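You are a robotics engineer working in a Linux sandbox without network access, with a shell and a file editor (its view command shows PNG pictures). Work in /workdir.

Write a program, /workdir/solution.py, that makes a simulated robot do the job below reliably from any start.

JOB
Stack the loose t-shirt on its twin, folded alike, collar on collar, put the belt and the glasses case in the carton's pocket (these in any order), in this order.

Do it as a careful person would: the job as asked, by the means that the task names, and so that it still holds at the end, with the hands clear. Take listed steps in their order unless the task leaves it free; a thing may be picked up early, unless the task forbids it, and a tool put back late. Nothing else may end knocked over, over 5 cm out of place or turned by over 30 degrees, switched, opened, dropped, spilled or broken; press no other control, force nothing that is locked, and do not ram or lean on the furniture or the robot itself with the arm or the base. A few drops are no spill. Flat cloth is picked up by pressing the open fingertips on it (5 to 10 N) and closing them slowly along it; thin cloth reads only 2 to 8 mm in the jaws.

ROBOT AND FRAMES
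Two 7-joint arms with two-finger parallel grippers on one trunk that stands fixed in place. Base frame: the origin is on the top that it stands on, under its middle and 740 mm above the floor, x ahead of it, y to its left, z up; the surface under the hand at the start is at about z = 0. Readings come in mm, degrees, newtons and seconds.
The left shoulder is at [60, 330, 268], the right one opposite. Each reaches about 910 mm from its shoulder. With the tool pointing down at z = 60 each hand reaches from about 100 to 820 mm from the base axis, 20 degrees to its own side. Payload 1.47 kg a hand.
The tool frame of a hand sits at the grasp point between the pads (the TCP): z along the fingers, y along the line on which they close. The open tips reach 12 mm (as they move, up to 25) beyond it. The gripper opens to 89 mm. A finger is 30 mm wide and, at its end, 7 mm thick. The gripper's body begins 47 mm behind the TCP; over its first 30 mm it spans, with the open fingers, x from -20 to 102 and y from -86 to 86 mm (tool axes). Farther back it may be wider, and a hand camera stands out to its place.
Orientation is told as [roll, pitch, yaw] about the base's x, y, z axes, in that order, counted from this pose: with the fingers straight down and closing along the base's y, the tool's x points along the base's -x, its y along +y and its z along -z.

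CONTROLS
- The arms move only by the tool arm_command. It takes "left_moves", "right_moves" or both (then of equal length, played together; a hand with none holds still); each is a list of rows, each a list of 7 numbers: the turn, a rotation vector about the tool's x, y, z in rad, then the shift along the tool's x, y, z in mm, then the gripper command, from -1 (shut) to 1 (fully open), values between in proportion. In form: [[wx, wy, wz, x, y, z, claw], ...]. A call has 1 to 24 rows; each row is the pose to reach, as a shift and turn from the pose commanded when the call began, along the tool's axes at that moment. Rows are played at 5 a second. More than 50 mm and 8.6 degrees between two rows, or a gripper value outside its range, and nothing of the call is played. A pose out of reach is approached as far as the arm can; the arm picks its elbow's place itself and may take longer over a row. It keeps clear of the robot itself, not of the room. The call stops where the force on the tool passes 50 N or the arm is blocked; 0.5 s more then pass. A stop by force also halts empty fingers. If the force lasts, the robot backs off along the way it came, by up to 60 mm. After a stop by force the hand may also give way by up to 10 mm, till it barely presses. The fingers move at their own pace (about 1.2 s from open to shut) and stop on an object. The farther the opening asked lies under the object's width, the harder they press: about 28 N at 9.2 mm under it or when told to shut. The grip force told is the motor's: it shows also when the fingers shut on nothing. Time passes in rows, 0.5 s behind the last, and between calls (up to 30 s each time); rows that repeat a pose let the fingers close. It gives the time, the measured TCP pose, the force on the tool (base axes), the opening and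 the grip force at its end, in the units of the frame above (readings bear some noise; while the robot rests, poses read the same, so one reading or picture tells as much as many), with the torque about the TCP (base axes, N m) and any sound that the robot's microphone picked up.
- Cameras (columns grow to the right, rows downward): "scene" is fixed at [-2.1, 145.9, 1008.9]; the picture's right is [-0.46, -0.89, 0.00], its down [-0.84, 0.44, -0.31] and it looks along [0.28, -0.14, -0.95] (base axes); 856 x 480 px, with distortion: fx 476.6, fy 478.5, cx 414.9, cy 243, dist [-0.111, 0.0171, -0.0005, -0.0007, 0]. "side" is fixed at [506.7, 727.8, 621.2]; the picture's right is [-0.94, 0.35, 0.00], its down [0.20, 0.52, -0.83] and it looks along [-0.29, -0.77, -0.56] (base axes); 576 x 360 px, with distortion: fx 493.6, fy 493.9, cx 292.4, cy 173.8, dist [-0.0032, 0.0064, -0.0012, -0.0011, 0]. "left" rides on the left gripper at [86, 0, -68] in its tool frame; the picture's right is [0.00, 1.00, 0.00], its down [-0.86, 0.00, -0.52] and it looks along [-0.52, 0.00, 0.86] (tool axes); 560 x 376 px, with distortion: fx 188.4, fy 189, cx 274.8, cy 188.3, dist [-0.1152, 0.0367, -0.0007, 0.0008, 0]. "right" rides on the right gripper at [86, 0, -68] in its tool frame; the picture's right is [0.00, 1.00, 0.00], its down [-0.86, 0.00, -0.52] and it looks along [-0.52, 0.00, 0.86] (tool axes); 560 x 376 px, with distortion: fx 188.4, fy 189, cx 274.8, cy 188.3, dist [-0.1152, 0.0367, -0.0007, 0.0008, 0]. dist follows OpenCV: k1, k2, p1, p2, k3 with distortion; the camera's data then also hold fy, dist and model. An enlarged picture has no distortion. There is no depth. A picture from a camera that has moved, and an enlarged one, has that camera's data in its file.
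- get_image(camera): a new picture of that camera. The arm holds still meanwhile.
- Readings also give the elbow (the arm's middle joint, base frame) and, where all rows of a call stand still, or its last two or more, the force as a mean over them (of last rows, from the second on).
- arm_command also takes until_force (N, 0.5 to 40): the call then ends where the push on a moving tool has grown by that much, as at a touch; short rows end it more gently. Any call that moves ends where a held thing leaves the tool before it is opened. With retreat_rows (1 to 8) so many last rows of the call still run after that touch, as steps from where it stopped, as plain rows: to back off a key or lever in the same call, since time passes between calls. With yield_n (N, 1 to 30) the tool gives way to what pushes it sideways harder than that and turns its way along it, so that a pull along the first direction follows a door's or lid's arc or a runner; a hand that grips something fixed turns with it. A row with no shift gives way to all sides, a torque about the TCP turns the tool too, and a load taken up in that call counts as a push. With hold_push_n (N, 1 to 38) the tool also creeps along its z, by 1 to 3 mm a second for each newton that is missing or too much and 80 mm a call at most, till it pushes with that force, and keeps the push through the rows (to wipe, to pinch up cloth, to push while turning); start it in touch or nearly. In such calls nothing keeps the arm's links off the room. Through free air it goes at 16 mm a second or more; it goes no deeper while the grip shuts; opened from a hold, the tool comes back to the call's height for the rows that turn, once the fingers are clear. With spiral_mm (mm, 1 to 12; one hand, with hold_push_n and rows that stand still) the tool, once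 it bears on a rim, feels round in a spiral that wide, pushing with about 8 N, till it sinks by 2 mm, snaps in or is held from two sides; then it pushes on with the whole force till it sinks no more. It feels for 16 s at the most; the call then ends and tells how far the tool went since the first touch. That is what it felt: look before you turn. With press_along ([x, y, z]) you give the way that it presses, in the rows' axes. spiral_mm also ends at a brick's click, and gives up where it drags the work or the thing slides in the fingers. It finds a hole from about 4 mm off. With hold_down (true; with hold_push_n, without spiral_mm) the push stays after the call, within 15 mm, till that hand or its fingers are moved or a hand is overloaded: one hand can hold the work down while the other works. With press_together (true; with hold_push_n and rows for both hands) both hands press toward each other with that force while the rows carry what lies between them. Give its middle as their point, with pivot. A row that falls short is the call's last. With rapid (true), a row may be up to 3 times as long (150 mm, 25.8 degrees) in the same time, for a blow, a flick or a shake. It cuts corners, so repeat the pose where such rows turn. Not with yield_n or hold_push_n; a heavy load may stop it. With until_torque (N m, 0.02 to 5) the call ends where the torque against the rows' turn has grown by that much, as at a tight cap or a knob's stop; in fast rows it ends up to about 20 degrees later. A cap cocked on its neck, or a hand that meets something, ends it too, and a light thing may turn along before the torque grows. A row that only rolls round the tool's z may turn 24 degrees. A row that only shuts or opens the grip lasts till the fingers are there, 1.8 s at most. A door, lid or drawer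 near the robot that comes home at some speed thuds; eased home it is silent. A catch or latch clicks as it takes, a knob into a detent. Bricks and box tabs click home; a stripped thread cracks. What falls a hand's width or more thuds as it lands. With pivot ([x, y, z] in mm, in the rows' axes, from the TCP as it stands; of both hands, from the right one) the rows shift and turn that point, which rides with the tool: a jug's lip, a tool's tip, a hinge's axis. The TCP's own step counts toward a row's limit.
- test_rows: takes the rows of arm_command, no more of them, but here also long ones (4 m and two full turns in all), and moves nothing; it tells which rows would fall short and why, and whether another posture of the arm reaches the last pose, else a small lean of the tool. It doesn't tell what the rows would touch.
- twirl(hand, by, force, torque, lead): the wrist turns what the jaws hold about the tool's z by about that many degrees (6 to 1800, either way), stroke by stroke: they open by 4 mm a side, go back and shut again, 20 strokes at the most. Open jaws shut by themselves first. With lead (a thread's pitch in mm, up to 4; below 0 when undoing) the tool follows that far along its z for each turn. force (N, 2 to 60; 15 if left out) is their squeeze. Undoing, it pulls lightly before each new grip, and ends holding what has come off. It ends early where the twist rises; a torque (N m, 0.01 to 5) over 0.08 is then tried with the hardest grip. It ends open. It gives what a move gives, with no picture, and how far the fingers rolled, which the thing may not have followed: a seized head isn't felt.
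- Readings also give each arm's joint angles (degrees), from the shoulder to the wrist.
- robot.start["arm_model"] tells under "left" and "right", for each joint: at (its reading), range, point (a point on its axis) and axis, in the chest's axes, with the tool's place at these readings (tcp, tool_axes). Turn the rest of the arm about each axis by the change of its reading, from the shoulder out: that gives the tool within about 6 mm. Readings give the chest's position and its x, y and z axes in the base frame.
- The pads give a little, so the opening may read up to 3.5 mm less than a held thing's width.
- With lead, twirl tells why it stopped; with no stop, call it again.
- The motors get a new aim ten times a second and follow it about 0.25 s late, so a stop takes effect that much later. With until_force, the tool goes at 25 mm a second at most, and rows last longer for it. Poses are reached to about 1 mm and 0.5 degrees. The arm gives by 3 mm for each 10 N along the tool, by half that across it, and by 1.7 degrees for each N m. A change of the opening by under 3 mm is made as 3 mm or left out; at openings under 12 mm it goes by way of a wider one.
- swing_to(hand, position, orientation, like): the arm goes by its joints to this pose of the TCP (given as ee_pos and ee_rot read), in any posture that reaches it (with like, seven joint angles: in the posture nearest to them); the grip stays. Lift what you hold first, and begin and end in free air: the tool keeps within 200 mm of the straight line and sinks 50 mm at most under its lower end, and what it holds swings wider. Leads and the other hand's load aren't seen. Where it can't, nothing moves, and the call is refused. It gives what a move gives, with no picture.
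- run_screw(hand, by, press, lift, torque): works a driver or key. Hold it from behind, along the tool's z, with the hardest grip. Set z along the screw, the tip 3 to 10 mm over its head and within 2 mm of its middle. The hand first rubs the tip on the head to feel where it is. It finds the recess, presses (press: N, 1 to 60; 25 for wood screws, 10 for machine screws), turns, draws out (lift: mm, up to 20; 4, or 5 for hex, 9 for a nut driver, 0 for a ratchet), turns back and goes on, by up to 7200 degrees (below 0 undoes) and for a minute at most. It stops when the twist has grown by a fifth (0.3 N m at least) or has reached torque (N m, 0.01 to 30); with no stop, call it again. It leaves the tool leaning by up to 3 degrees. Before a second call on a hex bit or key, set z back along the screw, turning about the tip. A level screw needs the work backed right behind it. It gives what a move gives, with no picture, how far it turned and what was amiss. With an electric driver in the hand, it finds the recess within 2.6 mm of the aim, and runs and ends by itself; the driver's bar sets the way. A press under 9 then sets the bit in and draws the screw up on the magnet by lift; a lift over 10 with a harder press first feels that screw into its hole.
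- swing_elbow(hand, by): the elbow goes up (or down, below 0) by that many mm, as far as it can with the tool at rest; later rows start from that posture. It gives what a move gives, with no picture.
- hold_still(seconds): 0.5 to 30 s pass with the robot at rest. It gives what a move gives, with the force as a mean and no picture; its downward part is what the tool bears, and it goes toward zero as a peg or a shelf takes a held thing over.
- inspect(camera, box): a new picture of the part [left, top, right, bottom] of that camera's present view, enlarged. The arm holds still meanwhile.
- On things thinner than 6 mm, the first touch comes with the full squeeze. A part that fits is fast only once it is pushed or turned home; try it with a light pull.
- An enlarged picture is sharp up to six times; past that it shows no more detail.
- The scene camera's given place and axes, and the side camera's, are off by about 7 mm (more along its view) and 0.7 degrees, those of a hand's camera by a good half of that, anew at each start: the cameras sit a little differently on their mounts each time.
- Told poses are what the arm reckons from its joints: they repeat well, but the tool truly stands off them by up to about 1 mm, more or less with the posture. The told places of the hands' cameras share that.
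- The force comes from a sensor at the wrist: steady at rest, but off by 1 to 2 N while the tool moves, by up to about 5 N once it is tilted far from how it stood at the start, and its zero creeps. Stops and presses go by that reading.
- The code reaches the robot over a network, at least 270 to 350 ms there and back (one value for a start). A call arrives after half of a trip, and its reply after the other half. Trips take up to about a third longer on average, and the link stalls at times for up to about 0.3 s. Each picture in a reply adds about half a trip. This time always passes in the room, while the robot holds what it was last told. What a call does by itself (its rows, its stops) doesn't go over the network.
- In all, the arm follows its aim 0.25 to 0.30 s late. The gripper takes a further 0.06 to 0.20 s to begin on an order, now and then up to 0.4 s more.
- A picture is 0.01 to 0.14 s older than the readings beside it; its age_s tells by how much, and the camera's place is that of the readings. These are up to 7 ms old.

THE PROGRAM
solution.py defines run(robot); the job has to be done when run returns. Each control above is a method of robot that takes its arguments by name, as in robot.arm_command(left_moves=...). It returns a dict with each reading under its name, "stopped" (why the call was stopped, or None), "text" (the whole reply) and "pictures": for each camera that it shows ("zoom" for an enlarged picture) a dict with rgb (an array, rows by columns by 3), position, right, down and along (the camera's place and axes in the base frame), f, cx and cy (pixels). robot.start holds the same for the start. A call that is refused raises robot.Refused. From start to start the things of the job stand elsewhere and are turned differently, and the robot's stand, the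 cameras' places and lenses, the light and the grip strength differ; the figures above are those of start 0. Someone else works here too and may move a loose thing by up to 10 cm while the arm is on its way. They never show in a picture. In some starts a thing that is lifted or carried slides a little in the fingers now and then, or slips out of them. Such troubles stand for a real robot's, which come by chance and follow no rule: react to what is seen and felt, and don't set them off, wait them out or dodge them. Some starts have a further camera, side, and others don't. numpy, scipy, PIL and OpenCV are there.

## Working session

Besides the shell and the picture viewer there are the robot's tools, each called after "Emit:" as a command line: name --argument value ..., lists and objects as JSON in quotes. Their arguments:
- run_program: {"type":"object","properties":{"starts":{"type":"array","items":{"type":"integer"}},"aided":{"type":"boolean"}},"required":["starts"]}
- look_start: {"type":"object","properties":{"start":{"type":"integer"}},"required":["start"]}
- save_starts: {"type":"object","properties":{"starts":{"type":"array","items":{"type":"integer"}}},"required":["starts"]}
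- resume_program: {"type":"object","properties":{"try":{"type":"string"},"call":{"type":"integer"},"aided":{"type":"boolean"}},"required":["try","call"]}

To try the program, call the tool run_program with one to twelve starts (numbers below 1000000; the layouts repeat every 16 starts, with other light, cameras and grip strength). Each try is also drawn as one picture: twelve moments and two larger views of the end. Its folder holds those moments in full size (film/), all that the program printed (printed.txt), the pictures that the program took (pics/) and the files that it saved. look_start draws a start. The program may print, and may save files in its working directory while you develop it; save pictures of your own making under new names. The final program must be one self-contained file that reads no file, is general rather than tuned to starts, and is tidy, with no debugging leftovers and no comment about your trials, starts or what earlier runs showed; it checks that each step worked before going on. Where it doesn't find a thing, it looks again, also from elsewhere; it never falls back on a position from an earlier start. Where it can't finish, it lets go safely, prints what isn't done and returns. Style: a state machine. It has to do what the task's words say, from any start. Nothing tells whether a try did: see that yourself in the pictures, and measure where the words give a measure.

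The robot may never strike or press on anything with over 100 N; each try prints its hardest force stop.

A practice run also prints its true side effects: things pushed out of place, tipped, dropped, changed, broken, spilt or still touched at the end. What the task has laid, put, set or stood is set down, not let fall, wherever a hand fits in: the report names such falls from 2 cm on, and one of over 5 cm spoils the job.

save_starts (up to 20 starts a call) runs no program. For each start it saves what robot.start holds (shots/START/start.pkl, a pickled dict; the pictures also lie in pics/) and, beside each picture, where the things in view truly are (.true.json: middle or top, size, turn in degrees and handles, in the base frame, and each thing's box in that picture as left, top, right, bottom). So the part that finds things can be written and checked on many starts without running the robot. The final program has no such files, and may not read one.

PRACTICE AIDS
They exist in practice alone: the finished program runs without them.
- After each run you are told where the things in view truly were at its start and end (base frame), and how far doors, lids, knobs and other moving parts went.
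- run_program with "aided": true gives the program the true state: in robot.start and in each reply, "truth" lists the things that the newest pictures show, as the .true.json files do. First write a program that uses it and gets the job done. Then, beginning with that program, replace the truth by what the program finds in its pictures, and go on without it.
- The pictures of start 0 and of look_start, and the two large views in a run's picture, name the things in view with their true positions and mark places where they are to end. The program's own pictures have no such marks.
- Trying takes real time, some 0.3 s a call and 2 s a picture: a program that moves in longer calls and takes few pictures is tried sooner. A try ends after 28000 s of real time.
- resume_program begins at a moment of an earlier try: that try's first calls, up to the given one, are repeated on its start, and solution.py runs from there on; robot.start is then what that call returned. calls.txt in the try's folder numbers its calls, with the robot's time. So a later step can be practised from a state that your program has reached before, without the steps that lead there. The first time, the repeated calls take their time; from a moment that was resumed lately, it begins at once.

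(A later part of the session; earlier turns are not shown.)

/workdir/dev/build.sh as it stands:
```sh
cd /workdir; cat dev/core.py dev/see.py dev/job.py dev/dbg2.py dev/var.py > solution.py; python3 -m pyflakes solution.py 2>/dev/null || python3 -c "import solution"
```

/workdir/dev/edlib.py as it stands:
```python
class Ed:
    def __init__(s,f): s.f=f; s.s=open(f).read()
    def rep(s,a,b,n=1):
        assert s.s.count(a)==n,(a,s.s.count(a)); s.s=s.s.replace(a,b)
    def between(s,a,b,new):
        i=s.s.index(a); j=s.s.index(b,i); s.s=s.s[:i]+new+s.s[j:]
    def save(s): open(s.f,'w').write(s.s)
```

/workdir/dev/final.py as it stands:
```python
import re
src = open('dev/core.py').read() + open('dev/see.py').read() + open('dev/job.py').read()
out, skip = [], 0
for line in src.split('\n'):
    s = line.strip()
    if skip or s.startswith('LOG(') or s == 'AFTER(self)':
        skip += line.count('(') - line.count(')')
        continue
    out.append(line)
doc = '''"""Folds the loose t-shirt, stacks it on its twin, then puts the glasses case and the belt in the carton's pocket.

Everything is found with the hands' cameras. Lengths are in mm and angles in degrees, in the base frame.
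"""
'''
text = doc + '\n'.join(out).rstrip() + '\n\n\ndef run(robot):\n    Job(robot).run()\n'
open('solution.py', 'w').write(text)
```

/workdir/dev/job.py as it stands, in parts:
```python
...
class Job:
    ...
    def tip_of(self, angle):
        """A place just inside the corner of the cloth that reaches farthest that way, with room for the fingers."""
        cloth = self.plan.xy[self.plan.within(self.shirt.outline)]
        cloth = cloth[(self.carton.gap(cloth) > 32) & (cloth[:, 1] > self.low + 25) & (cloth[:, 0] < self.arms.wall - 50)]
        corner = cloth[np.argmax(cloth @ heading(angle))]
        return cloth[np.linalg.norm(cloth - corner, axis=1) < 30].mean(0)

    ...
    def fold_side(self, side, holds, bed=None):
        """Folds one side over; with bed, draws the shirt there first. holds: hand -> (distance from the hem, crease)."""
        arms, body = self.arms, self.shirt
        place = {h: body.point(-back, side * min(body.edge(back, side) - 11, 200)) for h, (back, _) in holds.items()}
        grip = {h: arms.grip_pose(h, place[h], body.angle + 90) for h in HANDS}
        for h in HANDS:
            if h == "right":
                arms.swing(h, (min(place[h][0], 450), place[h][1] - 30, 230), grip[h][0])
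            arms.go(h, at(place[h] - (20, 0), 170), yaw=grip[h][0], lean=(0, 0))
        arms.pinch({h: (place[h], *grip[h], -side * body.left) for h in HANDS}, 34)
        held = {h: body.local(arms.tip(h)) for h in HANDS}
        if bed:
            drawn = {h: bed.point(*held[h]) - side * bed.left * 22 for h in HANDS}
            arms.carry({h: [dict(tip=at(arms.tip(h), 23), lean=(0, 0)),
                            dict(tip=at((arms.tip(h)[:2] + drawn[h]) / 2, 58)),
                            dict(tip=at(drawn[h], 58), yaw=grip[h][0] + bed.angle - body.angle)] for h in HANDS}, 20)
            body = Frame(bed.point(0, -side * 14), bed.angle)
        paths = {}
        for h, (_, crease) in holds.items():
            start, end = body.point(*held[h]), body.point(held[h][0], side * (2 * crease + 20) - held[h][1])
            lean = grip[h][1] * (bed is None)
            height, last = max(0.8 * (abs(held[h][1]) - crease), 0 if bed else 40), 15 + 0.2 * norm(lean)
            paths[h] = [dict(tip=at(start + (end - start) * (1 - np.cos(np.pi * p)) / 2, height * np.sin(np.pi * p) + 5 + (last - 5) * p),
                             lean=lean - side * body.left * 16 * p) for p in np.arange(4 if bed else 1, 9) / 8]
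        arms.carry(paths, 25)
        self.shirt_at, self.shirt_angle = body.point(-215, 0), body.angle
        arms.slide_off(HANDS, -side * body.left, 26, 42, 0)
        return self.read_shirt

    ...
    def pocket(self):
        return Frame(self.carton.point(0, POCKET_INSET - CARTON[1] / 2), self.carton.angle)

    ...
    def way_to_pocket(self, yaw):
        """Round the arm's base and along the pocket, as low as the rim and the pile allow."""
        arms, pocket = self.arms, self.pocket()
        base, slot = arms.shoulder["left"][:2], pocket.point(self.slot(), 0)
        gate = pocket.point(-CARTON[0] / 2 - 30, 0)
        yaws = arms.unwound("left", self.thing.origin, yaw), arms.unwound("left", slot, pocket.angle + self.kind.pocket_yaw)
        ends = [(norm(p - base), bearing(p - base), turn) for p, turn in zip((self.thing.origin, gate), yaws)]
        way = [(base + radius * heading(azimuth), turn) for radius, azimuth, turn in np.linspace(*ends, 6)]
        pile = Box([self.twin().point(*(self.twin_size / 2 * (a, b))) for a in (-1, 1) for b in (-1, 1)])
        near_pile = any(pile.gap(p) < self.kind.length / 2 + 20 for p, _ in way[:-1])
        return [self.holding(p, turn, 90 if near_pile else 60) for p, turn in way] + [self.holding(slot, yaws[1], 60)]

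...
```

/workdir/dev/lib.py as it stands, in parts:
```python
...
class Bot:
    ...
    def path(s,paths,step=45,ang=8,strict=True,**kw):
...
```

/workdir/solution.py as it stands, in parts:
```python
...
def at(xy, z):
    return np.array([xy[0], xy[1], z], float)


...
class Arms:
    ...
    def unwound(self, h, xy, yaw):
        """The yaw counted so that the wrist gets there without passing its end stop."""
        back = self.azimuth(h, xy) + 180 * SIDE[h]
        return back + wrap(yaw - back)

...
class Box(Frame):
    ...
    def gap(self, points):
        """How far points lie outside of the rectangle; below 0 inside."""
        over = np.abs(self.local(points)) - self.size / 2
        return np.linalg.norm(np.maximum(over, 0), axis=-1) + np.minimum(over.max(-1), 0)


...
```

View /tmp/a.png

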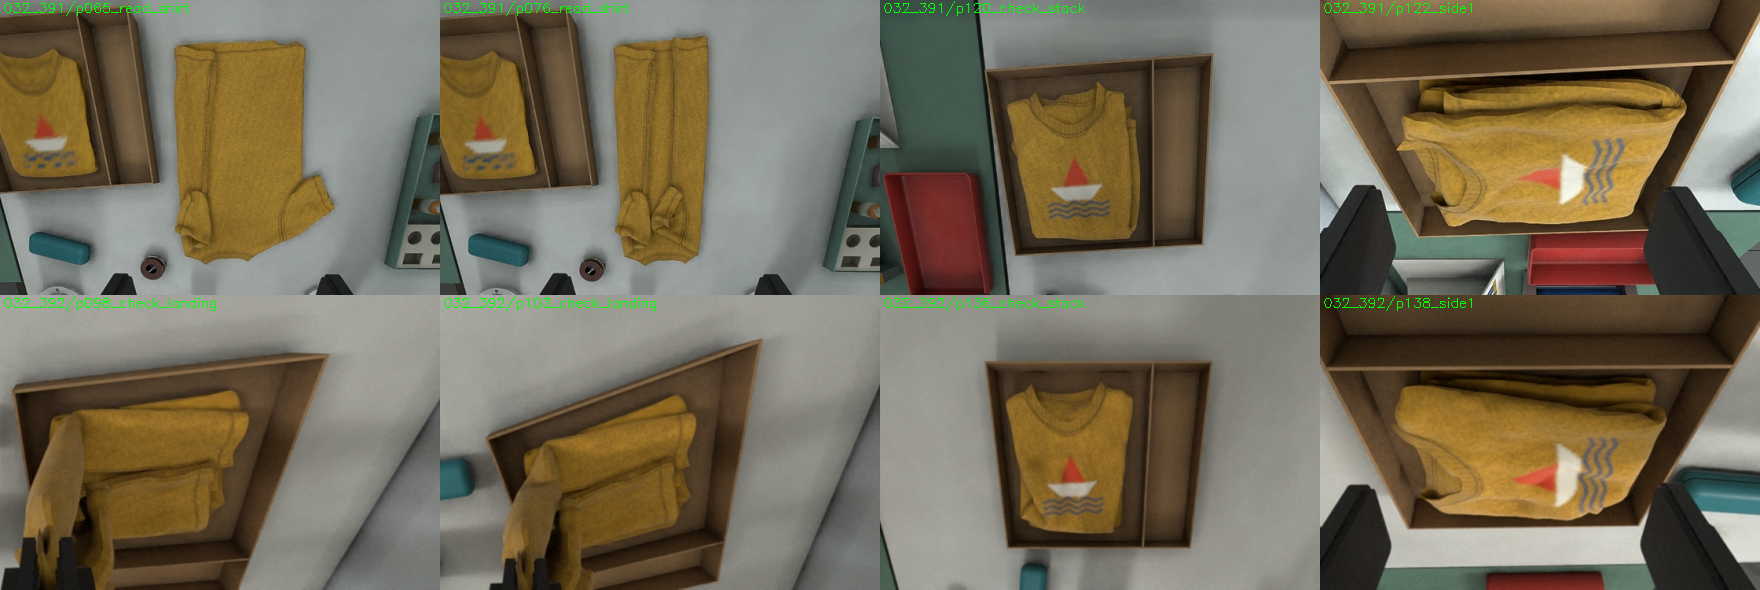

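View /tmp/b.png

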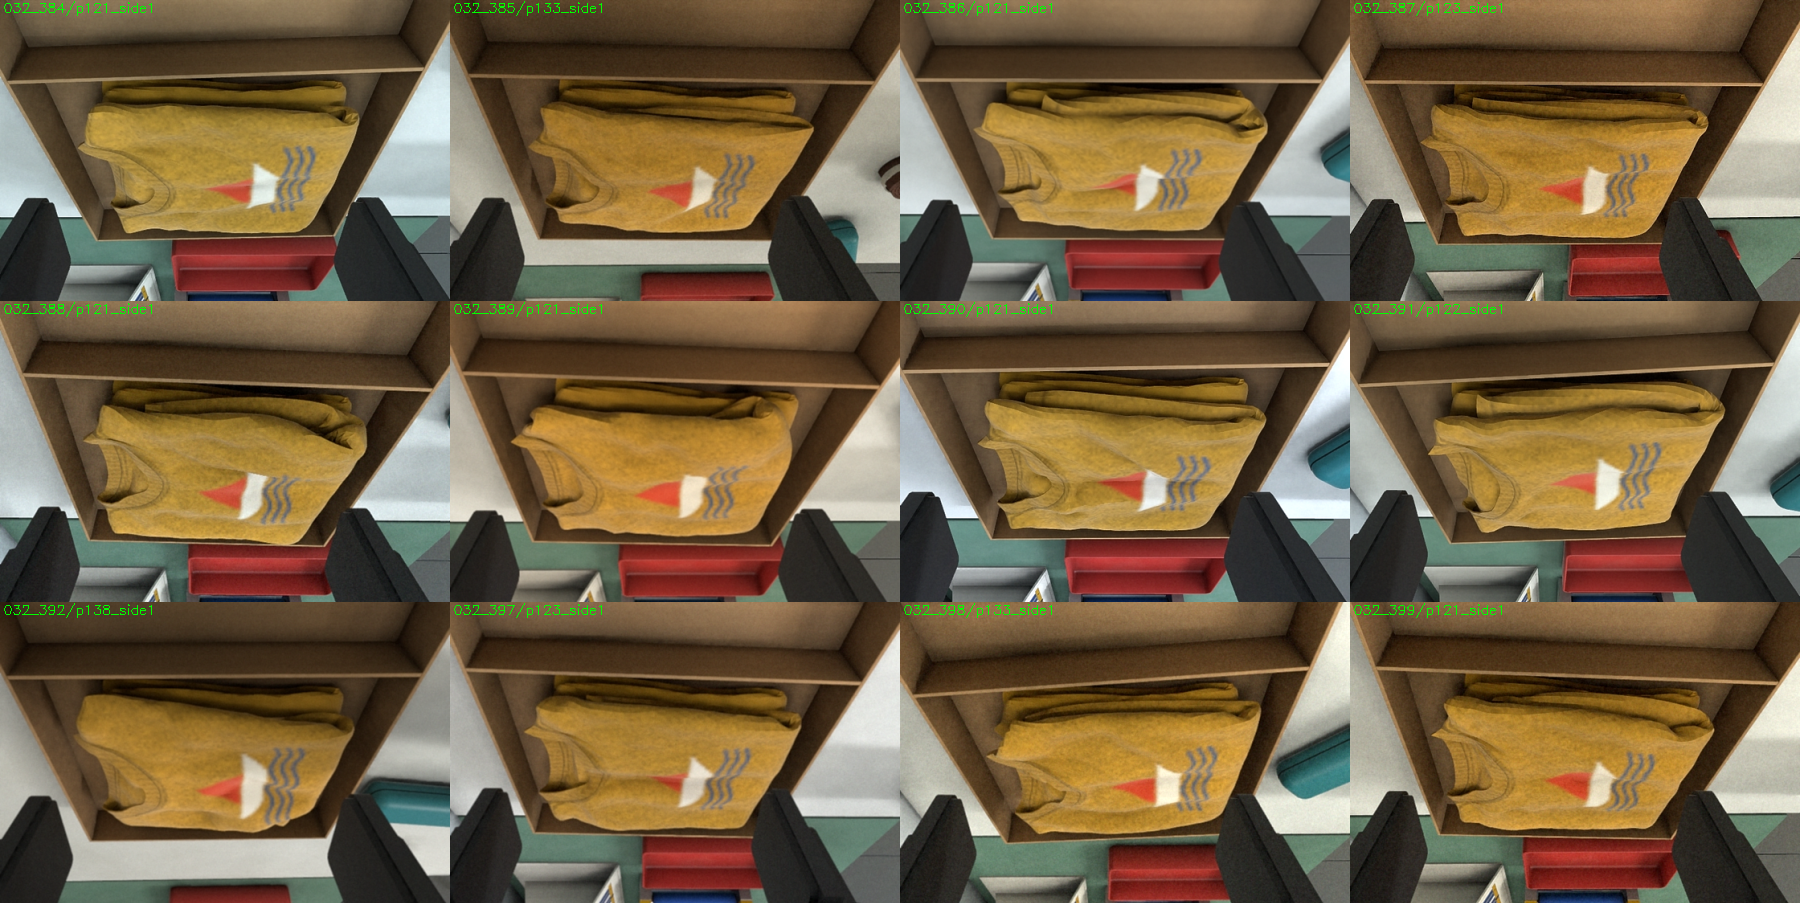

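```bash
cd /workdir; cp dev/job.py dev/job_032.py; python3 - <<'EOF'
import sys; sys.path.insert(0,'dev')
from edlib import Ed
e=Ed('dev/job.py')
e.rep('''        cloth = cloth[(self.carton.gap(cloth) > 32) & (cloth[:, 1] > self.low + 25) & (cloth[:, 0] < self.arms.wall - 50)]
''','''        in_lane = (cloth[:, 1] > self.low + 25) & (cloth[:, 0] < self.arms.wall - 50)
        cloth = cloth[in_lane & (self.carton.gap(cloth) > 32)]
''')
e.rep('''        """Folds one side over; with bed, draws the shirt there first. holds: hand -> (distance from the hem, crease)."""''',
'''        """Folds one side over; with bed, draws the shirt there first. holds: hand -> (way from the hem, crease)."""''')
e.rep('''            paths[h] = [dict(tip=at(start + (end - start) * (1 - np.cos(np.pi * p)) / 2, height * np.sin(np.pi * p) + 5 + (last - 5) * p),
                             lean=lean - side * body.left * 16 * p) for p in np.arange(4 if bed else 1, 9) / 8]
''','''            paths[h] = [dict(tip=at(start + (end - start) * (1 - np.cos(np.pi * p)) / 2,
                                    height * np.sin(np.pi * p) + 5 + (last - 5) * p),
                             lean=lean - side * body.left * 16 * p) for p in np.arange(4 if bed else 1, 9) / 8]
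''')
e.rep('''        yaws = arms.unwound("left", self.thing.origin, yaw), arms.unwound("left", slot, pocket.angle + self.kind.pocket_yaw)
''','''        yaws = (arms.unwound("left", self.thing.origin, yaw),
                arms.unwound("left", slot, pocket.angle + self.kind.pocket_yaw))
''')
e.save()
EOF
sh dev/build.sh; python3 dev/mock2.py 1 | head -3 | cut -c1-900; python3 dev/final.py; python3 -c "import solution"; awk 'length>120{print FILENAME": "FNR": "length}' solution.py
python3 - <<'EOF'
import ast,re
src=open('/workdir/solution.py').read(); t=ast.parse(src)
for f in ast.walk(t):
    if isinstance(f,ast.FunctionDef):
        st={n.id for n in ast.walk(f) if isinstance(n,ast.Name) and isinstance(n.ctx,ast.Store)}|{a.arg for a in f.args.args}
        ld={n.id for n in ast.walk(f) if isinstance(n,ast.Name) and isinstance(n.ctx,ast.Load)}
        if st-ld-{'_','self'}: print(f.name,st-ld)
        if len(re.findall(r'\b%s\b'%f.name,src))<2: print('unused fn',f.name)
for n in set(re.findall(r'\b[A-Z][A-Z_]{2,}\b',src)):
    if len(re.findall(r'\b%s\b'%n,src))<2: print('const',n)
S={n.attr for n in ast.walk(t) if isinstance(n,ast.Attribute) and isinstance(n.ctx,ast.Store)}
L={n.attr for n in ast.walk(t) if isinstance(n,ast.Attribute) and isinstance(n.ctx,ast.Load)}
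print(S-L)
EOF
```

```text
read_shirt: found nothing from any lookout
read_shirt: found nothing from any lookout
read_shirt: found nothing from any lookout
holds {'seen'}
const INTER_LINEAR
const MORPH_BLACKHAT
const MORPH_ELLIPSE
const MORPH_CLOSE
set()/workdir/dev/mock2.py:52: RuntimeWarning: invalid value encountered in cast
  def poly(P,z,col): cv2.fillPoly(im,[(S.project(c,[S.at(p,z) for p in P])*16).astype(np.int32)],col,shift=4)
```

Emit:
run_program --starts '[1000,1001,1002,1003,1004,1005,1006,1007,1008,1009,1010,1011]'

```text
start 1000: the program ran to its end; ended at 416 s after 181 calls; force stops 0; side effects: none; picture: runs/033_start1000/film.png
truly, at the start (base frame, mm): yellow t-shirt middle [521.0, 205.0, 30.0], its own corners (two of the hem, then the upper outer ends) [[494.0, 179.0, 8.0], [521.0, 186.0, 1.0], [604.0, 144.0, 1.0], [461.0, 290.0, 1.0]], the middle of its top edge [553.0, 244.0, 1.0], 21% lying open; belt middle [141.0, 600.0, 13.0], turned 0.0 degrees; carton's pocket top [424.0, 409.0, 4.0], turned -91.0 degrees; glasses case middle [180.0, 440.0, 18.0], turned -99.0 degrees; little bottle middle [456.0, -201.0, 39.0], turned -120.0 degrees; little bottle middle [324.0, -197.0, 39.0], turned -45.0 degrees; soap middle [390.0, -225.0, 28.0], turned -82.0 degrees; little bottle middle [456.0, -265.0, 39.0], turned -95.0 degrees; nail brush middle [324.0, -265.0, 35.0], turned -96.0 degrees; soap middle [390.0, -305.0, 28.0], turned -96.0 degrees
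truly, at the end (base frame, mm): yellow t-shirt middle [423.0, 578.0, 37.0], its own corners (two of the hem, then the upper outer ends) [[499.0, 596.0, 35.0], [486.0, 544.0, 34.0], [453.0, 505.0, 35.0], [462.0, 620.0, 39.0]], the middle of its top edge [541.0, 564.0, 21.0], 28% lying open; belt middle [351.0, 409.0, 17.0], turned -151.0 degrees; carton's pocket top [423.0, 410.0, 4.0], turned -91.0 degrees; glasses case middle [481.0, 409.0, 22.0], turned -90.0 degrees; returns carton middle [424.0, 529.0, 23.0], turned -91.0 degrees; little bottle middle [456.0, -329.0, 39.0], turned -70.0 degrees; pink towel middle [338.0, -546.0, 4.0], its own corners [[188.0, -402.0, 3.0], [196.0, -680.0, 7.0], [487.0, -693.0, 3.0], [487.0, -397.0, 3.0]], 97% lying open; soap middle [390.0, -305.0, 28.0], turned -96.0 degrees; folded yellow t-shirt middle [423.0, 573.0, 14.0], turned -91.0 degrees; nail brush middle [324.0, -265.0, 35.0], turned -96.0 degrees; little bottle middle [456.0, -265.0, 39.0], turned -95.0 degrees; soap middle [390.0, -225.0, 28.0], turned -82.0 degrees; gift box middle [338.0, -265.0, 17.0], turned 0.0 degrees; little bottle middle [324.0, -197.0, 39.0], turned -45.0 degrees; little bottle middle [456.0, -201.0, 39.0], turned -120.0 degrees

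start 1001: the program ran to its end; ended at 358 s after 160 calls; force stops 0; side effects: none; picture: runs/033_start1001/film.png
truly, at the start (base frame, mm): yellow t-shirt middle [456.0, -116.0, 30.0], its own corners (two of the hem, then the upper outer ends) [[428.0, -141.0, 7.0], [455.0, -135.0, 1.0], [536.0, -180.0, 1.0], [399.0, -29.0, 1.0]], the middle of its top edge [489.0, -79.0, 1.0], 21% lying open; belt middle [193.0, 66.0, 13.0], turned -146.0 degrees; carton's pocket top [433.0, 116.0, 4.0], turned -90.0 degrees; glasses case middle [60.0, 162.0, 18.0], turned -151.0 degrees; folded yellow t-shirt middle [431.0, 277.0, 14.0], turned -91.0 degrees; returns carton middle [433.0, 235.0, 23.0], turned -90.0 degrees; scrap tray middle [378.0, 517.0, 20.0], turned -90.0 degrees
truly, at the end (base frame, mm): yellow t-shirt middle [428.0, 274.0, 37.0], its own corners (two of the hem, then the upper outer ends) [[508.0, 278.0, 36.0], [506.0, 230.0, 32.0], [447.0, 261.0, 38.0], [464.0, 330.0, 36.0]], the middle of its top edge [545.0, 276.0, 26.0], 28% lying open; belt middle [356.0, 122.0, 17.0], turned -177.0 degrees; carton's pocket top [435.0, 115.0, 4.0], turned -90.0 degrees; glasses case middle [480.0, 112.0, 22.0], turned -90.0 degrees; little bottle middle [324.0, -497.0, 39.0], turned -45.0 degrees; little bottle middle [456.0, -501.0, 39.0], turned -120.0 degrees; soap middle [390.0, -525.0, 28.0], turned -82.0 degrees; nail brush middle [324.0, -565.0, 35.0], turned -96.0 degrees; little bottle middle [456.0, -565.0, 39.0], turned -95.0 degrees; scrap tray middle [378.0, 517.0, 20.0], turned -90.0 degrees; soap middle [390.0, -605.0, 28.0], turned -96.0 degrees; little bottle middle [456.0, -629.0, 39.0], turned -70.0 degrees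; gift box middle [338.0, -565.0, 17.0], turned 0.0 degrees; folded yellow t-shirt middle [434.0, 277.0, 14.0], turned -90.0 degrees; blue roller middle [398.0, 654.0, 40.0], turned -90.0 degrees; returns carton middle [435.0, 234.0, 23.0], turned -90.0 degrees

start 1002: the program ran to its end; ended at 362 s after 159 calls; force stops 0; side effects: none; picture: runs/033_start1002/film.png
truly, at the start (base frame, mm): yellow t-shirt middle [489.0, -102.0, 30.0], its own corners (two of the hem, then the upper outer ends) [[460.0, -126.0, 8.0], [487.0, -121.0, 1.0], [567.0, -170.0, 1.0], [436.0, -13.0, 1.0]], the middle of its top edge [524.0, -66.0, 1.0], 21% lying open; belt middle [158.0, 17.0, 13.0], turned 46.0 degrees; carton's pocket top [412.0, 118.0, 4.0], turned -89.0 degrees; glasses case middle [89.0, 174.0, 18.0], turned 16.0 degrees; folded yellow t-shirt middle [407.0, 280.0, 14.0], turned -90.0 degrees; returns carton middle [410.0, 237.0, 23.0], turned -89.0 degrees; scrap tray middle [378.0, 517.0, 20.0], turned -90.0 degrees
truly, at the end (base frame, mm): yellow t-shirt middle [405.0, 282.0, 37.0], its own corners (two of the hem, then the upper outer ends) [[486.0, 291.0, 35.0], [479.0, 256.0, 37.0], [454.0, 250.0, 35.0], [449.0, 333.0, 33.0]], the middle of its top edge [520.0, 283.0, 26.0], 28% lying open; belt middle [343.0, 117.0, 17.0], turned 17.0 degrees; carton's pocket top [412.0, 118.0, 4.0], turned -89.0 degrees; glasses case middle [471.0, 120.0, 22.0], turned 91.0 degrees; little bottle middle [324.0, -497.0, 39.0], turned -45.0 degrees; little bottle middle [456.0, -501.0, 39.0], turned -120.0 degrees; soap middle [390.0, -525.0, 28.0], turned -82.0 degrees; nail brush middle [324.0, -565.0, 35.0], turned -96.0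 degrees; little bottle middle [456.0, -565.0, 39.0], turned -95.0 degrees; scrap tray middle [378.0, 517.0, 20.0], turned -90.0 degrees; soap middle [390.0, -605.0, 28.0], turned -96.0 degrees; little bottle middle [456.0, -629.0, 39.0], turned -70.0 degrees; gift box middle [338.0, -565.0, 17.0], turned 0.0 degrees; folded yellow t-shirt middle [408.0, 280.0, 14.0], turned -89.0 degrees; blue roller middle [398.0, 654.0, 40.0], turned -90.0 degrees; returns carton middle [410.0, 237.0, 23.0], turned -89.0 degrees

start 1003: the program ran to its end; ended at 430 s after 185 calls; force stops 0; side effects: none; picture: runs/033_start1003/film.png
truly, at the start (base frame, mm): yellow t-shirt middle [429.0, 187.0, 30.0], its own corners (two of the hem, then the upper outer ends) [[392.0, 180.0, 7.0], [418.0, 172.0, 1.0], [465.0, 91.0, 1.0], [425.0, 291.0, 1.0]], the middle of its top edge [476.0, 203.0, 1.0], 21% lying open; belt middle [177.0, 378.0, 13.0], turned -170.0 degrees; carton's pocket top [420.0, 417.0, 4.0], turned -89.0 degrees; glasses case middle [78.0, 536.0, 18.0], turned -162.0 degrees; little bottle middle [456.0, -201.0, 39.0], turned -120.0 degrees; little bottle middle [324.0, -197.0, 39.0], turned -45.0 degrees; soap middle [390.0, -225.0, 28.0], turned -82.0 degrees; little bottle middle [456.0, -265.0, 39.0], turned -95.0 degrees; nail brush middle [324.0, -265.0, 35.0], turned -96.0 degrees; soap middle [390.0, -305.0, 28.0], turned -96.0 degrees
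truly, at the end (base frame, mm): yellow t-shirt middle [414.0, 580.0, 37.0], its own corners (two of the hem, then the upper outer ends) [[490.0, 594.0, 34.0], [478.0, 580.0, 36.0], [445.0, 576.0, 36.0], [462.0, 647.0, 37.0]], the middle of its top edge [530.0, 581.0, 26.0], 28% lying open; belt middle [347.0, 416.0, 17.0], turned 70.0 degrees; carton's pocket top [422.0, 418.0, 4.0], turned -89.0 degrees; glasses case middle [477.0, 420.0, 22.0], turned 91.0 degrees; little bottle middle [456.0, -329.0, 39.0], turned -70.0 degrees; returns carton middle [421.0, 537.0, 23.0], turned -89.0 degrees; pink towel middle [339.0, -546.0, 4.0], its own corners [[188.0, -402.0, 3.0], [196.0, -680.0, 7.0], [487.0, -693.0, 3.0], [487.0, -397.0, 3.0]], 97% lying open; soap middle [390.0, -305.0, 28.0], turned -96.0 degrees; folded yellow t-shirt middle [418.0, 581.0, 14.0], turned -90.0 degrees; nail brush middle [324.0, -265.0, 35.0], turned -96.0 degrees; little bottle middle [456.0, -265.0, 39.0], turned -95.0 degrees; soap middle [390.0, -225.0, 28.0], turned -82.0 degrees; gift box middle [338.0, -265.0, 17.0], turned 0.0 degrees; little bottle middle [324.0, -197.0, 39.0], turned -45.0 degrees; little bottle middle [456.0, -201.0, 39.0], turned -120.0 degrees

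start 1004: the program ran to its end; ended at 367 s after 159 calls; force stops 0; side effects: none; picture: runs/033_start1004/film.png
truly, at the start (base frame, mm): yellow t-shirt middle [532.0, -78.0, 30.0], its own corners (two of the hem, then the upper outer ends) [[502.0, -101.0, 8.0], [529.0, -97.0, 1.0], [607.0, -149.0, 1.0], [482.0, 13.0, 1.0]], the middle of its top edge [568.0, -44.0, 1.0], 21% lying open; belt middle [89.0, 180.0, 13.0], turned -5.0 degrees; carton's pocket top [514.0, 114.0, 4.0], turned -90.0 degrees; glasses case middle [231.0, 212.0, 18.0], turned 170.0 degrees; folded yellow t-shirt middle [511.0, 276.0, 14.0], turned -90.0 degrees; returns carton middle [514.0, 233.0, 23.0], turned -90.0 degrees; scrap tray middle [378.0, 517.0, 20.0], turned -90.0 degrees; blue roller middle [398.0, 654.0, 40.0], turned -90.0 degrees; blue roller middle [398.0, 706.0, 40.0], turned -90.0 degrees
truly, at the end (base frame, mm): yellow t-shirt middle [516.0, 278.0, 37.0], its own corners (two of the hem, then the upper outer ends) [[588.0, 275.0, 34.0], [591.0, 227.0, 35.0], [562.0, 229.0, 38.0], [568.0, 336.0, 37.0]], the middle of its top edge [630.0, 271.0, 19.0], 27% lying open; belt middle [442.0, 113.0, 17.0], turned -7.0 degrees; carton's pocket top [514.0, 114.0, 4.0], turned -90.0 degrees; glasses case middle [568.0, 113.0, 22.0], turned -90.0 degrees; little bottle middle [324.0, -497.0, 39.0], turned -45.0 degrees; little bottle middle [456.0, -501.0, 39.0], turned -120.0 degrees; soap middle [390.0, -525.0, 28.0], turned -82.0 degrees; nail brush middle [324.0, -565.0, 35.0], turned -96.0 degrees; little bottle middle [456.0, -565.0, 39.0], turned -95.0 degrees; scrap tray middle [378.0, 517.0, 20.0], turned -90.0 degrees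; soap middle [390.0, -605.0, 28.0], turned -96.0 degrees; little bottle middle [456.0, -629.0, 39.0], turned -70.0 degrees; gift box middle [338.0, -565.0, 17.0], turned 0.0 degrees; blue roller middle [398.0, 654.0, 40.0], turned -90.0 degrees; folded yellow t-shirt middle [512.0, 276.0, 14.0], turned -90.0 degrees; blue roller middle [398.0, 706.0, 40.0], turned -90.0 degrees

start 1005: the program ran to its end; ended at 375 s after 167 calls; force stops 0; side effects: none; picture: runs/033_start1005/film.png
truly, at the start (base frame, mm): yellow t-shirt middle [459.0, -116.0, 30.0], its own corners (two of the hem, then the upper outer ends) [[425.0, -133.0, 8.0], [452.0, -135.0, 1.0], [519.0, -200.0, 1.0], [426.0, -17.0, 1.0]], the middle of its top edge [500.0, -89.0, 1.0], 21% lying open; belt middle [101.0, 72.0, 13.0], turned -163.0 degrees; carton's pocket top [421.0, 106.0, 4.0], turned -92.0 degrees; glasses case middle [88.0, 187.0, 18.0], turned -106.0 degrees; folded yellow t-shirt middle [424.0, 268.0, 14.0], turned -93.0 degrees; returns carton middle [425.0, 225.0, 23.0], turned -92.0 degrees
truly, at the end (base frame, mm): yellow t-shirt middle [427.0, 269.0, 37.0], its own corners (two of the hem, then the upper outer ends) [[505.0, 277.0, 31.0], [517.0, 227.0, 35.0], [437.0, 266.0, 32.0], [458.0, 344.0, 35.0]], the middle of its top edge [539.0, 270.0, 25.0], 28% lying open; belt middle [350.0, 109.0, 17.0], turned 105.0 degrees; carton's pocket top [421.0, 106.0, 4.0], turned -92.0 degrees; glasses case middle [480.0, 103.0, 22.0], turned -92.0 degrees; little bottle middle [406.0, -501.0, 39.0], turned -120.0 degrees; soap middle [340.0, -525.0, 28.0], turned -82.0 degrees; little bottle middle [406.0, -565.0, 39.0], turned -95.0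 degrees; little bottle middle [274.0, -497.0, 39.0], turned -45.0 degrees; nail brush middle [274.0, -565.0, 35.0], turned -96.0 degrees; scrap tray middle [328.0, 517.0, 20.0], turned -90.0 degrees; soap middle [340.0, -605.0, 28.0], turned -96.0 degrees; little bottle middle [406.0, -629.0, 39.0], turned -70.0 degrees; folded yellow t-shirt middle [425.0, 268.0, 14.0], turned -93.0 degrees; blue roller middle [348.0, 654.0, 40.0], turned -90.0 degrees; gift box middle [288.0, -565.0, 17.0], turned 0.0 degrees; returns carton middle [425.0, 225.0, 23.0], turned -92.0 degrees

start 1006: the program ran to its end; ended at 425 s after 189 calls; force stops 0; side effects: none; picture: runs/033_start1006/film.png
truly, at the start (base frame, mm): yellow t-shirt middle [467.0, -47.0, 30.0], its own corners (two of the hem, then the upper outer ends) [[431.0, -60.0, 7.0], [459.0, -65.0, 1.0], [516.0, -138.0, 1.0], [449.0, 55.0, 1.0]], the middle of its top edge [512.0, -26.0, 1.0], 22% lying open; belt middle [172.0, 134.0, 13.0], turned -139.0 degrees; carton's pocket top [503.0, 161.0, 4.0], turned -86.0 degrees; glasses case middle [257.0, 268.0, 18.0], turned -42.0 degrees; folded yellow t-shirt middle [489.0, 322.0, 14.0], turned -86.0 degrees; returns carton middle [495.0, 279.0, 23.0], turned -86.0 degrees; scrap tray middle [378.0, 567.0, 20.0], turned -90.0 degrees
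truly, at the end (base frame, mm): yellow t-shirt middle [481.0, 324.0, 37.0], its own corners (two of the hem, then the upper outer ends) [[550.0, 331.0, 40.0], [566.0, 293.0, 36.0], [519.0, 290.0, 37.0], [529.0, 387.0, 35.0]], the middle of its top edge [587.0, 335.0, 26.0], 28% lying open; belt middle [434.0, 147.0, 17.0], turned -166.0 degrees; carton's pocket top [505.0, 160.0, 4.0], turned -86.0 degrees; glasses case middle [563.0, 163.0, 22.0], turned -85.0 degrees; little bottle middle [324.0, -447.0, 39.0], turned -45.0 degrees; soap middle [390.0, -475.0, 28.0], turned -82.0 degrees; nail brush middle [324.0, -515.0, 35.0], turned -96.0 degrees; little bottle middle [456.0, -451.0, 39.0], turned -120.0 degrees; little bottle middle [456.0, -515.0, 39.0], turned -95.0 degrees; soap middle [390.0, -555.0, 28.0], turned -96.0 degrees; little bottle middle [456.0, -579.0, 39.0], turned -70.0 degrees; gift box middle [338.0, -515.0, 17.0], turned 0.0 degrees; scrap tray middle [378.0, 567.0, 20.0], turned -90.0 degrees; folded yellow t-shirt middle [491.0, 321.0, 14.0], turned -86.0 degrees; returns carton middle [496.0, 278.0, 23.0], turned -86.0 degrees; blue roller middle [398.0, 704.0, 40.0], turned -90.0 degrees

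start 1007: the program ran to its end; ended at 399 s after 169 calls; force stops 0; side effects: none; picture: runs/033_start1007/film.png
truly, at the start (base frame, mm): yellow t-shirt middle [487.0, -119.0, 30.0], its own corners (two of the hem, then the upper outer ends) [[456.0, -141.0, 8.0], [484.0, -138.0, 1.0], [561.0, -191.0, 1.0], [439.0, -27.0, 1.0]], the middle of its top edge [523.0, -85.0, 1.0], 21% lying open; belt middle [221.0, 90.0, 13.0], turned 105.0 degrees; carton's pocket top [431.0, 114.0, 4.0], turned -93.0 degrees; glasses case middle [89.0, 192.0, 18.0], turned 180.0 degrees; folded yellow t-shirt middle [437.0, 276.0, 14.0], turned -94.0 degrees; returns carton middle [437.0, 233.0, 23.0], turned -93.0 degrees; scrap tray middle [378.0, 517.0, 20.0], turned -90.0 degrees
truly, at the end (base frame, mm): yellow t-shirt middle [435.0, 275.0, 37.0], its own corners (two of the hem, then the upper outer ends) [[519.0, 280.0, 38.0], [516.0, 215.0, 31.0], [453.0, 264.0, 32.0], [464.0, 331.0, 40.0]], the middle of its top edge [554.0, 268.0, 23.0], 29% lying open; belt middle [364.0, 113.0, 17.0], turned 72.0 degrees; carton's pocket top [431.0, 114.0, 4.0], turned -93.0 degrees; glasses case middle [494.0, 110.0, 22.0], turned -94.0 degrees; little bottle middle [324.0, -497.0, 39.0], turned -45.0 degrees; little bottle middle [456.0, -501.0, 39.0], turned -120.0 degrees; soap middle [390.0, -525.0, 28.0], turned -82.0 degrees; nail brush middle [324.0, -565.0, 35.0], turned -96.0 degrees; little bottle middle [456.0, -565.0, 39.0], turned -95.0 degrees; scrap tray middle [378.0, 517.0, 20.0], turned -90.0 degrees; soap middle [390.0, -605.0, 28.0], turned -96.0 degrees; little bottle middle [456.0, -629.0, 39.0], turned -70.0 degrees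; gift box middle [338.0, -565.0, 17.0], turned 0.0 degrees; blue roller middle [398.0, 654.0, 40.0], turned -90.0 degrees; folded yellow t-shirt middle [438.0, 276.0, 14.0], turned -93.0 degrees; returns carton middle [437.0, 233.0, 23.0], turned -93.0 degrees

start 1008: the program ran to its end; ended at 368 s after 167 calls; force stops 0; side effects: none; picture: runs/033_start1008/film.png
truly, at the start (base frame, mm): yellow t-shirt middle [536.0, -81.0, 30.0], its own corners (two of the hem, then the upper outer ends) [[505.0, -103.0, 7.0], [533.0, -100.0, 1.0], [609.0, -153.0, 1.0], [488.0, 12.0, 1.0]], the middle of its top edge [573.0, -47.0, 1.0], 21% lying open; belt middle [129.0, 42.0, 13.0], turned -114.0 degrees; carton's pocket top [445.0, 108.0, 4.0], turned -88.0 degrees; glasses case middle [225.0, 121.0, 18.0], turned 17.0 degrees; returns carton middle [441.0, 227.0, 23.0], turned -88.0 degrees; folded yellow t-shirt middle [437.0, 269.0, 14.0], turned -88.0 degrees; scrap tray middle [378.0, 517.0, 20.0], turned -90.0 degrees
truly, at the end (base frame, mm): yellow t-shirt middle [435.0, 273.0, 37.0], its own corners (two of the hem, then the upper outer ends) [[508.0, 285.0, 38.0], [519.0, 195.0, 32.0], [478.0, 223.0, 36.0], [487.0, 340.0, 36.0]], the middle of its top edge [555.0, 276.0, 24.0], 29% lying open; belt middle [372.0, 109.0, 17.0], turned -81.0 degrees; carton's pocket top [446.0, 108.0, 4.0], turned -88.0 degrees; glasses case middle [496.0, 110.0, 22.0], turned 93.0 degrees; little bottle middle [324.0, -497.0, 39.0], turned -45.0 degrees; little bottle middle [456.0, -501.0, 39.0], turned -120.0 degrees; soap middle [390.0, -525.0, 28.0], turned -82.0 degrees; nail brush middle [324.0, -565.0, 35.0], turned -96.0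 degrees; little bottle middle [456.0, -565.0, 39.0], turned -95.0 degrees; scrap tray middle [378.0, 517.0, 20.0], turned -90.0 degrees; soap middle [390.0, -605.0, 28.0], turned -96.0 degrees; little bottle middle [456.0, -629.0, 39.0], turned -70.0 degrees; gift box middle [338.0, -565.0, 17.0], turned 0.0 degrees; blue roller middle [398.0, 654.0, 40.0], turned -90.0 degrees; folded yellow t-shirt middle [438.0, 270.0, 14.0], turned -88.0 degrees; returns carton middle [441.0, 227.0, 23.0], turned -88.0 degrees

start 1009: the program ran to its end; ended at 402 s after 182 calls; force stops 0; side effects: none; picture: runs/033_start1009/film.png
truly, at the start (base frame, mm): yellow t-shirt middle [431.0, 84.0, 30.0], its own corners (two of the hem, then the upper outer ends) [[404.0, 58.0, 8.0], [431.0, 65.0, 1.0], [514.0, 23.0, 1.0], [371.0, 170.0, 1.0]], the middle of its top edge [463.0, 123.0, 1.0], 22% lying open; belt middle [192.0, 356.0, 13.0], turned -164.0 degrees; carton's pocket top [463.0, 307.0, 4.0], turned -92.0 degrees; glasses case middle [209.0, 522.0, 18.0], turned 22.0 degrees; thumb nut middle [311.0, 985.0, 70.0], turned -90.0 degrees; scrap tray middle [378.0, 717.0, 20.0], turned -90.0 degrees; guide bar middle [311.0, 985.0, 54.0], turned -90.0 degrees; blue roller middle [398.0, 854.0, 40.0], turned -90.0 degrees; blue roller middle [398.0, 906.0, 40.0], turned -90.0 degrees
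truly, at the end (base frame, mm): yellow t-shirt middle [455.0, 469.0, 38.0], its own corners (two of the hem, then the upper outer ends) [[548.0, 473.0, 35.0], [518.0, 452.0, 32.0], [485.0, 422.0, 41.0], [496.0, 529.0, 32.0]], the middle of its top edge [569.0, 479.0, 26.0], 26% lying open; belt middle [393.0, 309.0, 17.0], turned 105.0 degrees; carton's pocket top [465.0, 306.0, 4.0], turned -91.0 degrees; glasses case middle [520.0, 304.0, 22.0], turned -91.0 degrees; little bottle middle [456.0, -429.0, 39.0], turned -70.0 degrees; soap middle [390.0, -405.0, 28.0], turned -96.0 degrees; nail brush middle [324.0, -365.0, 35.0], turned -96.0 degrees; little bottle middle [456.0, -365.0, 39.0], turned -95.0 degrees; folded yellow t-shirt middle [466.0, 468.0, 14.0], turned -92.0 degrees; returns carton middle [467.0, 425.0, 23.0], turned -91.0 degrees; soap middle [390.0, -325.0, 28.0], turned -82.0 degrees; little bottle middle [324.0, -297.0, 39.0], turned -45.0 degrees; little bottle middle [456.0, -301.0, 39.0], turned -120.0 degrees; gift box middle [338.0, -365.0, 17.0], turned 0.0 degrees; pink towel middle [339.0, -646.0, 4.0], its own corners [[188.0, -502.0, 3.0], [196.0, -780.0, 7.0], [487.0, -793.0, 3.0], [487.0, -497.0, 3.0]], 97% lying open; scrap tray middle [378.0, 717.0, 20.0], turned -90.0 degrees

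start 1010: the program ran to its end; ended at 384 s after 170 calls; force stops 0; side effects: none; picture: runs/033_start1010/film.png
truly, at the start (base frame, mm): yellow t-shirt middle [463.0, -113.0, 30.0], its own corners (two of the hem, then the upper outer ends) [[428.0, -128.0, 7.0], [455.0, -131.0, 1.0], [516.0, -202.0, 1.0], [440.0, -12.0, 1.0]], the middle of its top edge [507.0, -90.0, 1.0], 21% lying open; belt middle [243.0, 125.0, 13.0], turned -174.0 degrees; carton's pocket top [433.0, 116.0, 4.0], turned -90.0 degrees; glasses case middle [176.0, 239.0, 18.0], turned 157.0 degrees; folded yellow t-shirt middle [431.0, 277.0, 14.0], turned -91.0 degrees; returns carton middle [433.0, 235.0, 23.0], turned -90.0 degrees; scrap tray middle [378.0, 517.0, 20.0], turned -90.0 degrees
truly, at the end (base frame, mm): yellow t-shirt middle [424.0, 295.0, 36.0], its own corners (two of the hem, then the upper outer ends) [[513.0, 350.0, 34.0], [503.0, 273.0, 35.0], [483.0, 247.0, 35.0], [465.0, 301.0, 37.0]], the middle of its top edge [538.0, 278.0, 26.0], 29% lying open; belt middle [364.0, 118.0, 17.0], turned 97.0 degrees; carton's pocket top [433.0, 116.0, 4.0], turned -90.0 degrees; glasses case middle [490.0, 118.0, 22.0], turned -89.0 degrees; little bottle middle [324.0, -497.0, 39.0], turned -45.0 degrees; little bottle middle [456.0, -501.0, 39.0], turned -120.0 degrees; soap middle [390.0, -525.0, 28.0], turned -82.0 degrees; nail brush middle [324.0, -565.0, 35.0], turned -96.0 degrees; little bottle middle [456.0, -565.0, 39.0], turned -95.0 degrees; scrap tray middle [378.0, 517.0, 20.0], turned -90.0 degrees; soap middle [390.0, -605.0, 28.0], turned -96.0 degrees; little bottle middle [456.0, -629.0, 39.0], turned -70.0 degrees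; gift box middle [338.0, -565.0, 17.0], turned 0.0 degrees; folded yellow t-shirt middle [432.0, 278.0, 14.0], turned -91.0 degrees; blue roller middle [398.0, 654.0, 40.0], turned -90.0 degrees; returns carton middle [433.0, 235.0, 23.0], turned -90.0 degrees

start 1011: the program ran to its end; ended at 354 s after 161 calls; force stops 0; side effects: none; picture: runs/033_start1011/film.png
truly, at the start (base frame, mm): yellow t-shirt middle [456.0, -105.0, 30.0], its own corners (two of the hem, then the upper outer ends) [[419.0, -113.0, 7.0], [446.0, -121.0, 1.0], [495.0, -200.0, 1.0], [448.0, -1.0, 1.0]], the middle of its top edge [503.0, -88.0, 1.0], 21% lying open; belt middle [217.0, 68.0, 13.0], turned 11.0 degrees; carton's pocket top [457.0, 116.0, 4.0], turned -91.0 degrees; glasses case middle [80.0, 150.0, 18.0], turned -31.0 degrees; folded yellow t-shirt middle [458.0, 277.0, 14.0], turned -92.0 degrees; returns carton middle [460.0, 235.0, 23.0], turned -91.0 degrees; scrap tray middle [328.0, 517.0, 20.0], turned -90.0 degrees
truly, at the end (base frame, mm): yellow t-shirt middle [454.0, 280.0, 37.0], its own corners (two of the hem, then the upper outer ends) [[539.0, 278.0, 37.0], [535.0, 250.0, 39.0], [488.0, 256.0, 37.0], [520.0, 330.0, 39.0]], the middle of its top edge [565.0, 274.0, 26.0], 27% lying open; belt middle [384.0, 115.0, 17.0], turned -20.0 degrees; carton's pocket top [457.0, 116.0, 4.0], turned -91.0 degrees; glasses case middle [514.0, 114.0, 22.0], turned -92.0 degrees; little bottle middle [406.0, -501.0, 39.0], turned -120.0 degrees; soap middle [340.0, -525.0, 28.0], turned -82.0 degrees; little bottle middle [406.0, -565.0, 39.0], turned -95.0 degrees; little bottle middle [274.0, -497.0, 39.0], turned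 -45.0 degrees; nail brush middle [274.0, -565.0, 35.0], turned -96.0 degrees; soap middle [340.0, -605.0, 28.0], turned -96.0 degrees; scrap tray middle [328.0, 517.0, 20.0], turned -90.0 degrees; little bottle middle [406.0, -629.0, 39.0], turned -70.0 degrees; blue roller middle [348.0, 654.0, 40.0], turned -90.0 degrees; gift box middle [288.0, -565.0, 17.0], turned 0.0 degrees; folded yellow t-shirt middle [459.0, 277.0, 14.0], turned -92.0 degrees; returns carton middle [460.0, 235.0, 23.0], turned -91.0 degrees
```

```bash
cd /workdir; cp solution.py dev/final_033.py; cat runs/033_*/printed.txt; ls runs/033_start1010/pics runs/033_start1010/film; cat dev/raw.py; cat runs/033_start1010/pics/$(ls runs/033_start1010/pics | grep json | tail -1)
```

```text
runs/033_start1010/film:
00_0s.png
01_19s.png
02_53s.png
03_74s.png
04_94s.png
05_121s.png
06_156s.png
07_187s.png
08_227s.png
09_271s.png
10_340s.png
11_384s.png

runs/033_start1010/pics:
000_left.json
000_left.png
000_right.json
000_right.png
000_scene.json
000_scene.png
000_side.json
000_side.png
004_left.json
004_left.png
006_left.json
006_left.png
009_zoom.json
009_zoom.png
012_zoom.json
012_zoom.png
014_zoom.json
014_zoom.png
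017_left.json
017_left.png
019_left.json
019_left.png
021_zoom.json
021_zoom.png
052_zoom.json
052_zoom.png
068_zoom.json
068_zoom.png
084_zoom.json
084_zoom.png
097_zoom.json
097_zoom.png
100_zoom.json
100_zoom.png
111_zoom.json
111_zoom.png
112_zoom.json
112_zoom.png
117_zoom.json
117_zoom.png
118_zoom.json
118_zoom.png
122_zoom.json
122_zoom.png
123_zoom.json
123_zoom.png
133_zoom.json
133_zoom.png
160_zoom.json
160_zoom.png
162_left.json
162_left.png
166_zoom.json
166_zoom.png
181_zoom.json
181_zoom.png
183_left.json
183_left.png
187_zoom.json
187_zoom.png
200_zoom.json
200_zoom.png
# raw.py out cols width crop files.pkl
import pickle,cv2,sys,numpy as np
a=sys.argv; cols=int(a[2]); W=int(a[3]); cr=float(a[4]); ims=[]
for f in a[5:]:
    im=pickle.load(open(f,'rb'))['rgb'][...,::-1] if f.endswith('pkl') else cv2.imread(f)
    h,w=im.shape[:2]; im=im[:,int(w*cr):w-int(w*cr)]; im=np.clip(im*(150/np.percentile(im,80)),0,255).astype(np.uint8)
    k=W/im.shape[1]; im=cv2.resize(im,None,fx=k,fy=k,interpolation=cv2.INTER_AREA)[:,:W]; im=np.pad(im,((0,0),(0,W-im.shape[1]),(0,0)))
    cv2.putText(im,f.replace('runs/','').replace('start','')[:-4],(3,12),0,.45,(0,255,0),1); ims.append(im)
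H=max(i.shape[0] for i in ims); ims=[np.pad(i,((0,H-i.shape[0]),(0,0),(0,0))) for i in ims]
while len(ims)%cols: ims.append(ims[0]*0)
cv2.imwrite(a[1],np.vstack([np.hstack(ims[i:i+cols]) for i in range(0,len(ims),cols)]))
{"position": [434.0, 236.8, 480.2], "right": [-0.0012, -1.0, 0.0015], "down": [-0.961, 0.0015, 0.2765], "along": [-0.2765, -0.0011, -0.961], "f": 335.0, "cx": 280.1, "cy": 312.8, "age_s": 0.046}
```

```bash
cd /workdir; python3 dev/raw.py /tmp/a.png 4 450 0.15 $(for d in runs/033_start*; do ls $d/pics/*zoom.png|tail -1; done); for d in runs/033_start*; do echo $d $(ls $d/pics/*zoom.png | wc -l); done
```

```text
runs/033_start1000 22
runs/033_start1001 17
runs/033_start1002 17
runs/033_start1003 24
runs/033_start1004 17
runs/033_start1005 19
runs/033_start1006 23
runs/033_start1007 21
runs/033_start1008 18
runs/033_start1009 22
runs/033_start1010 21
runs/033_start1011 17
```

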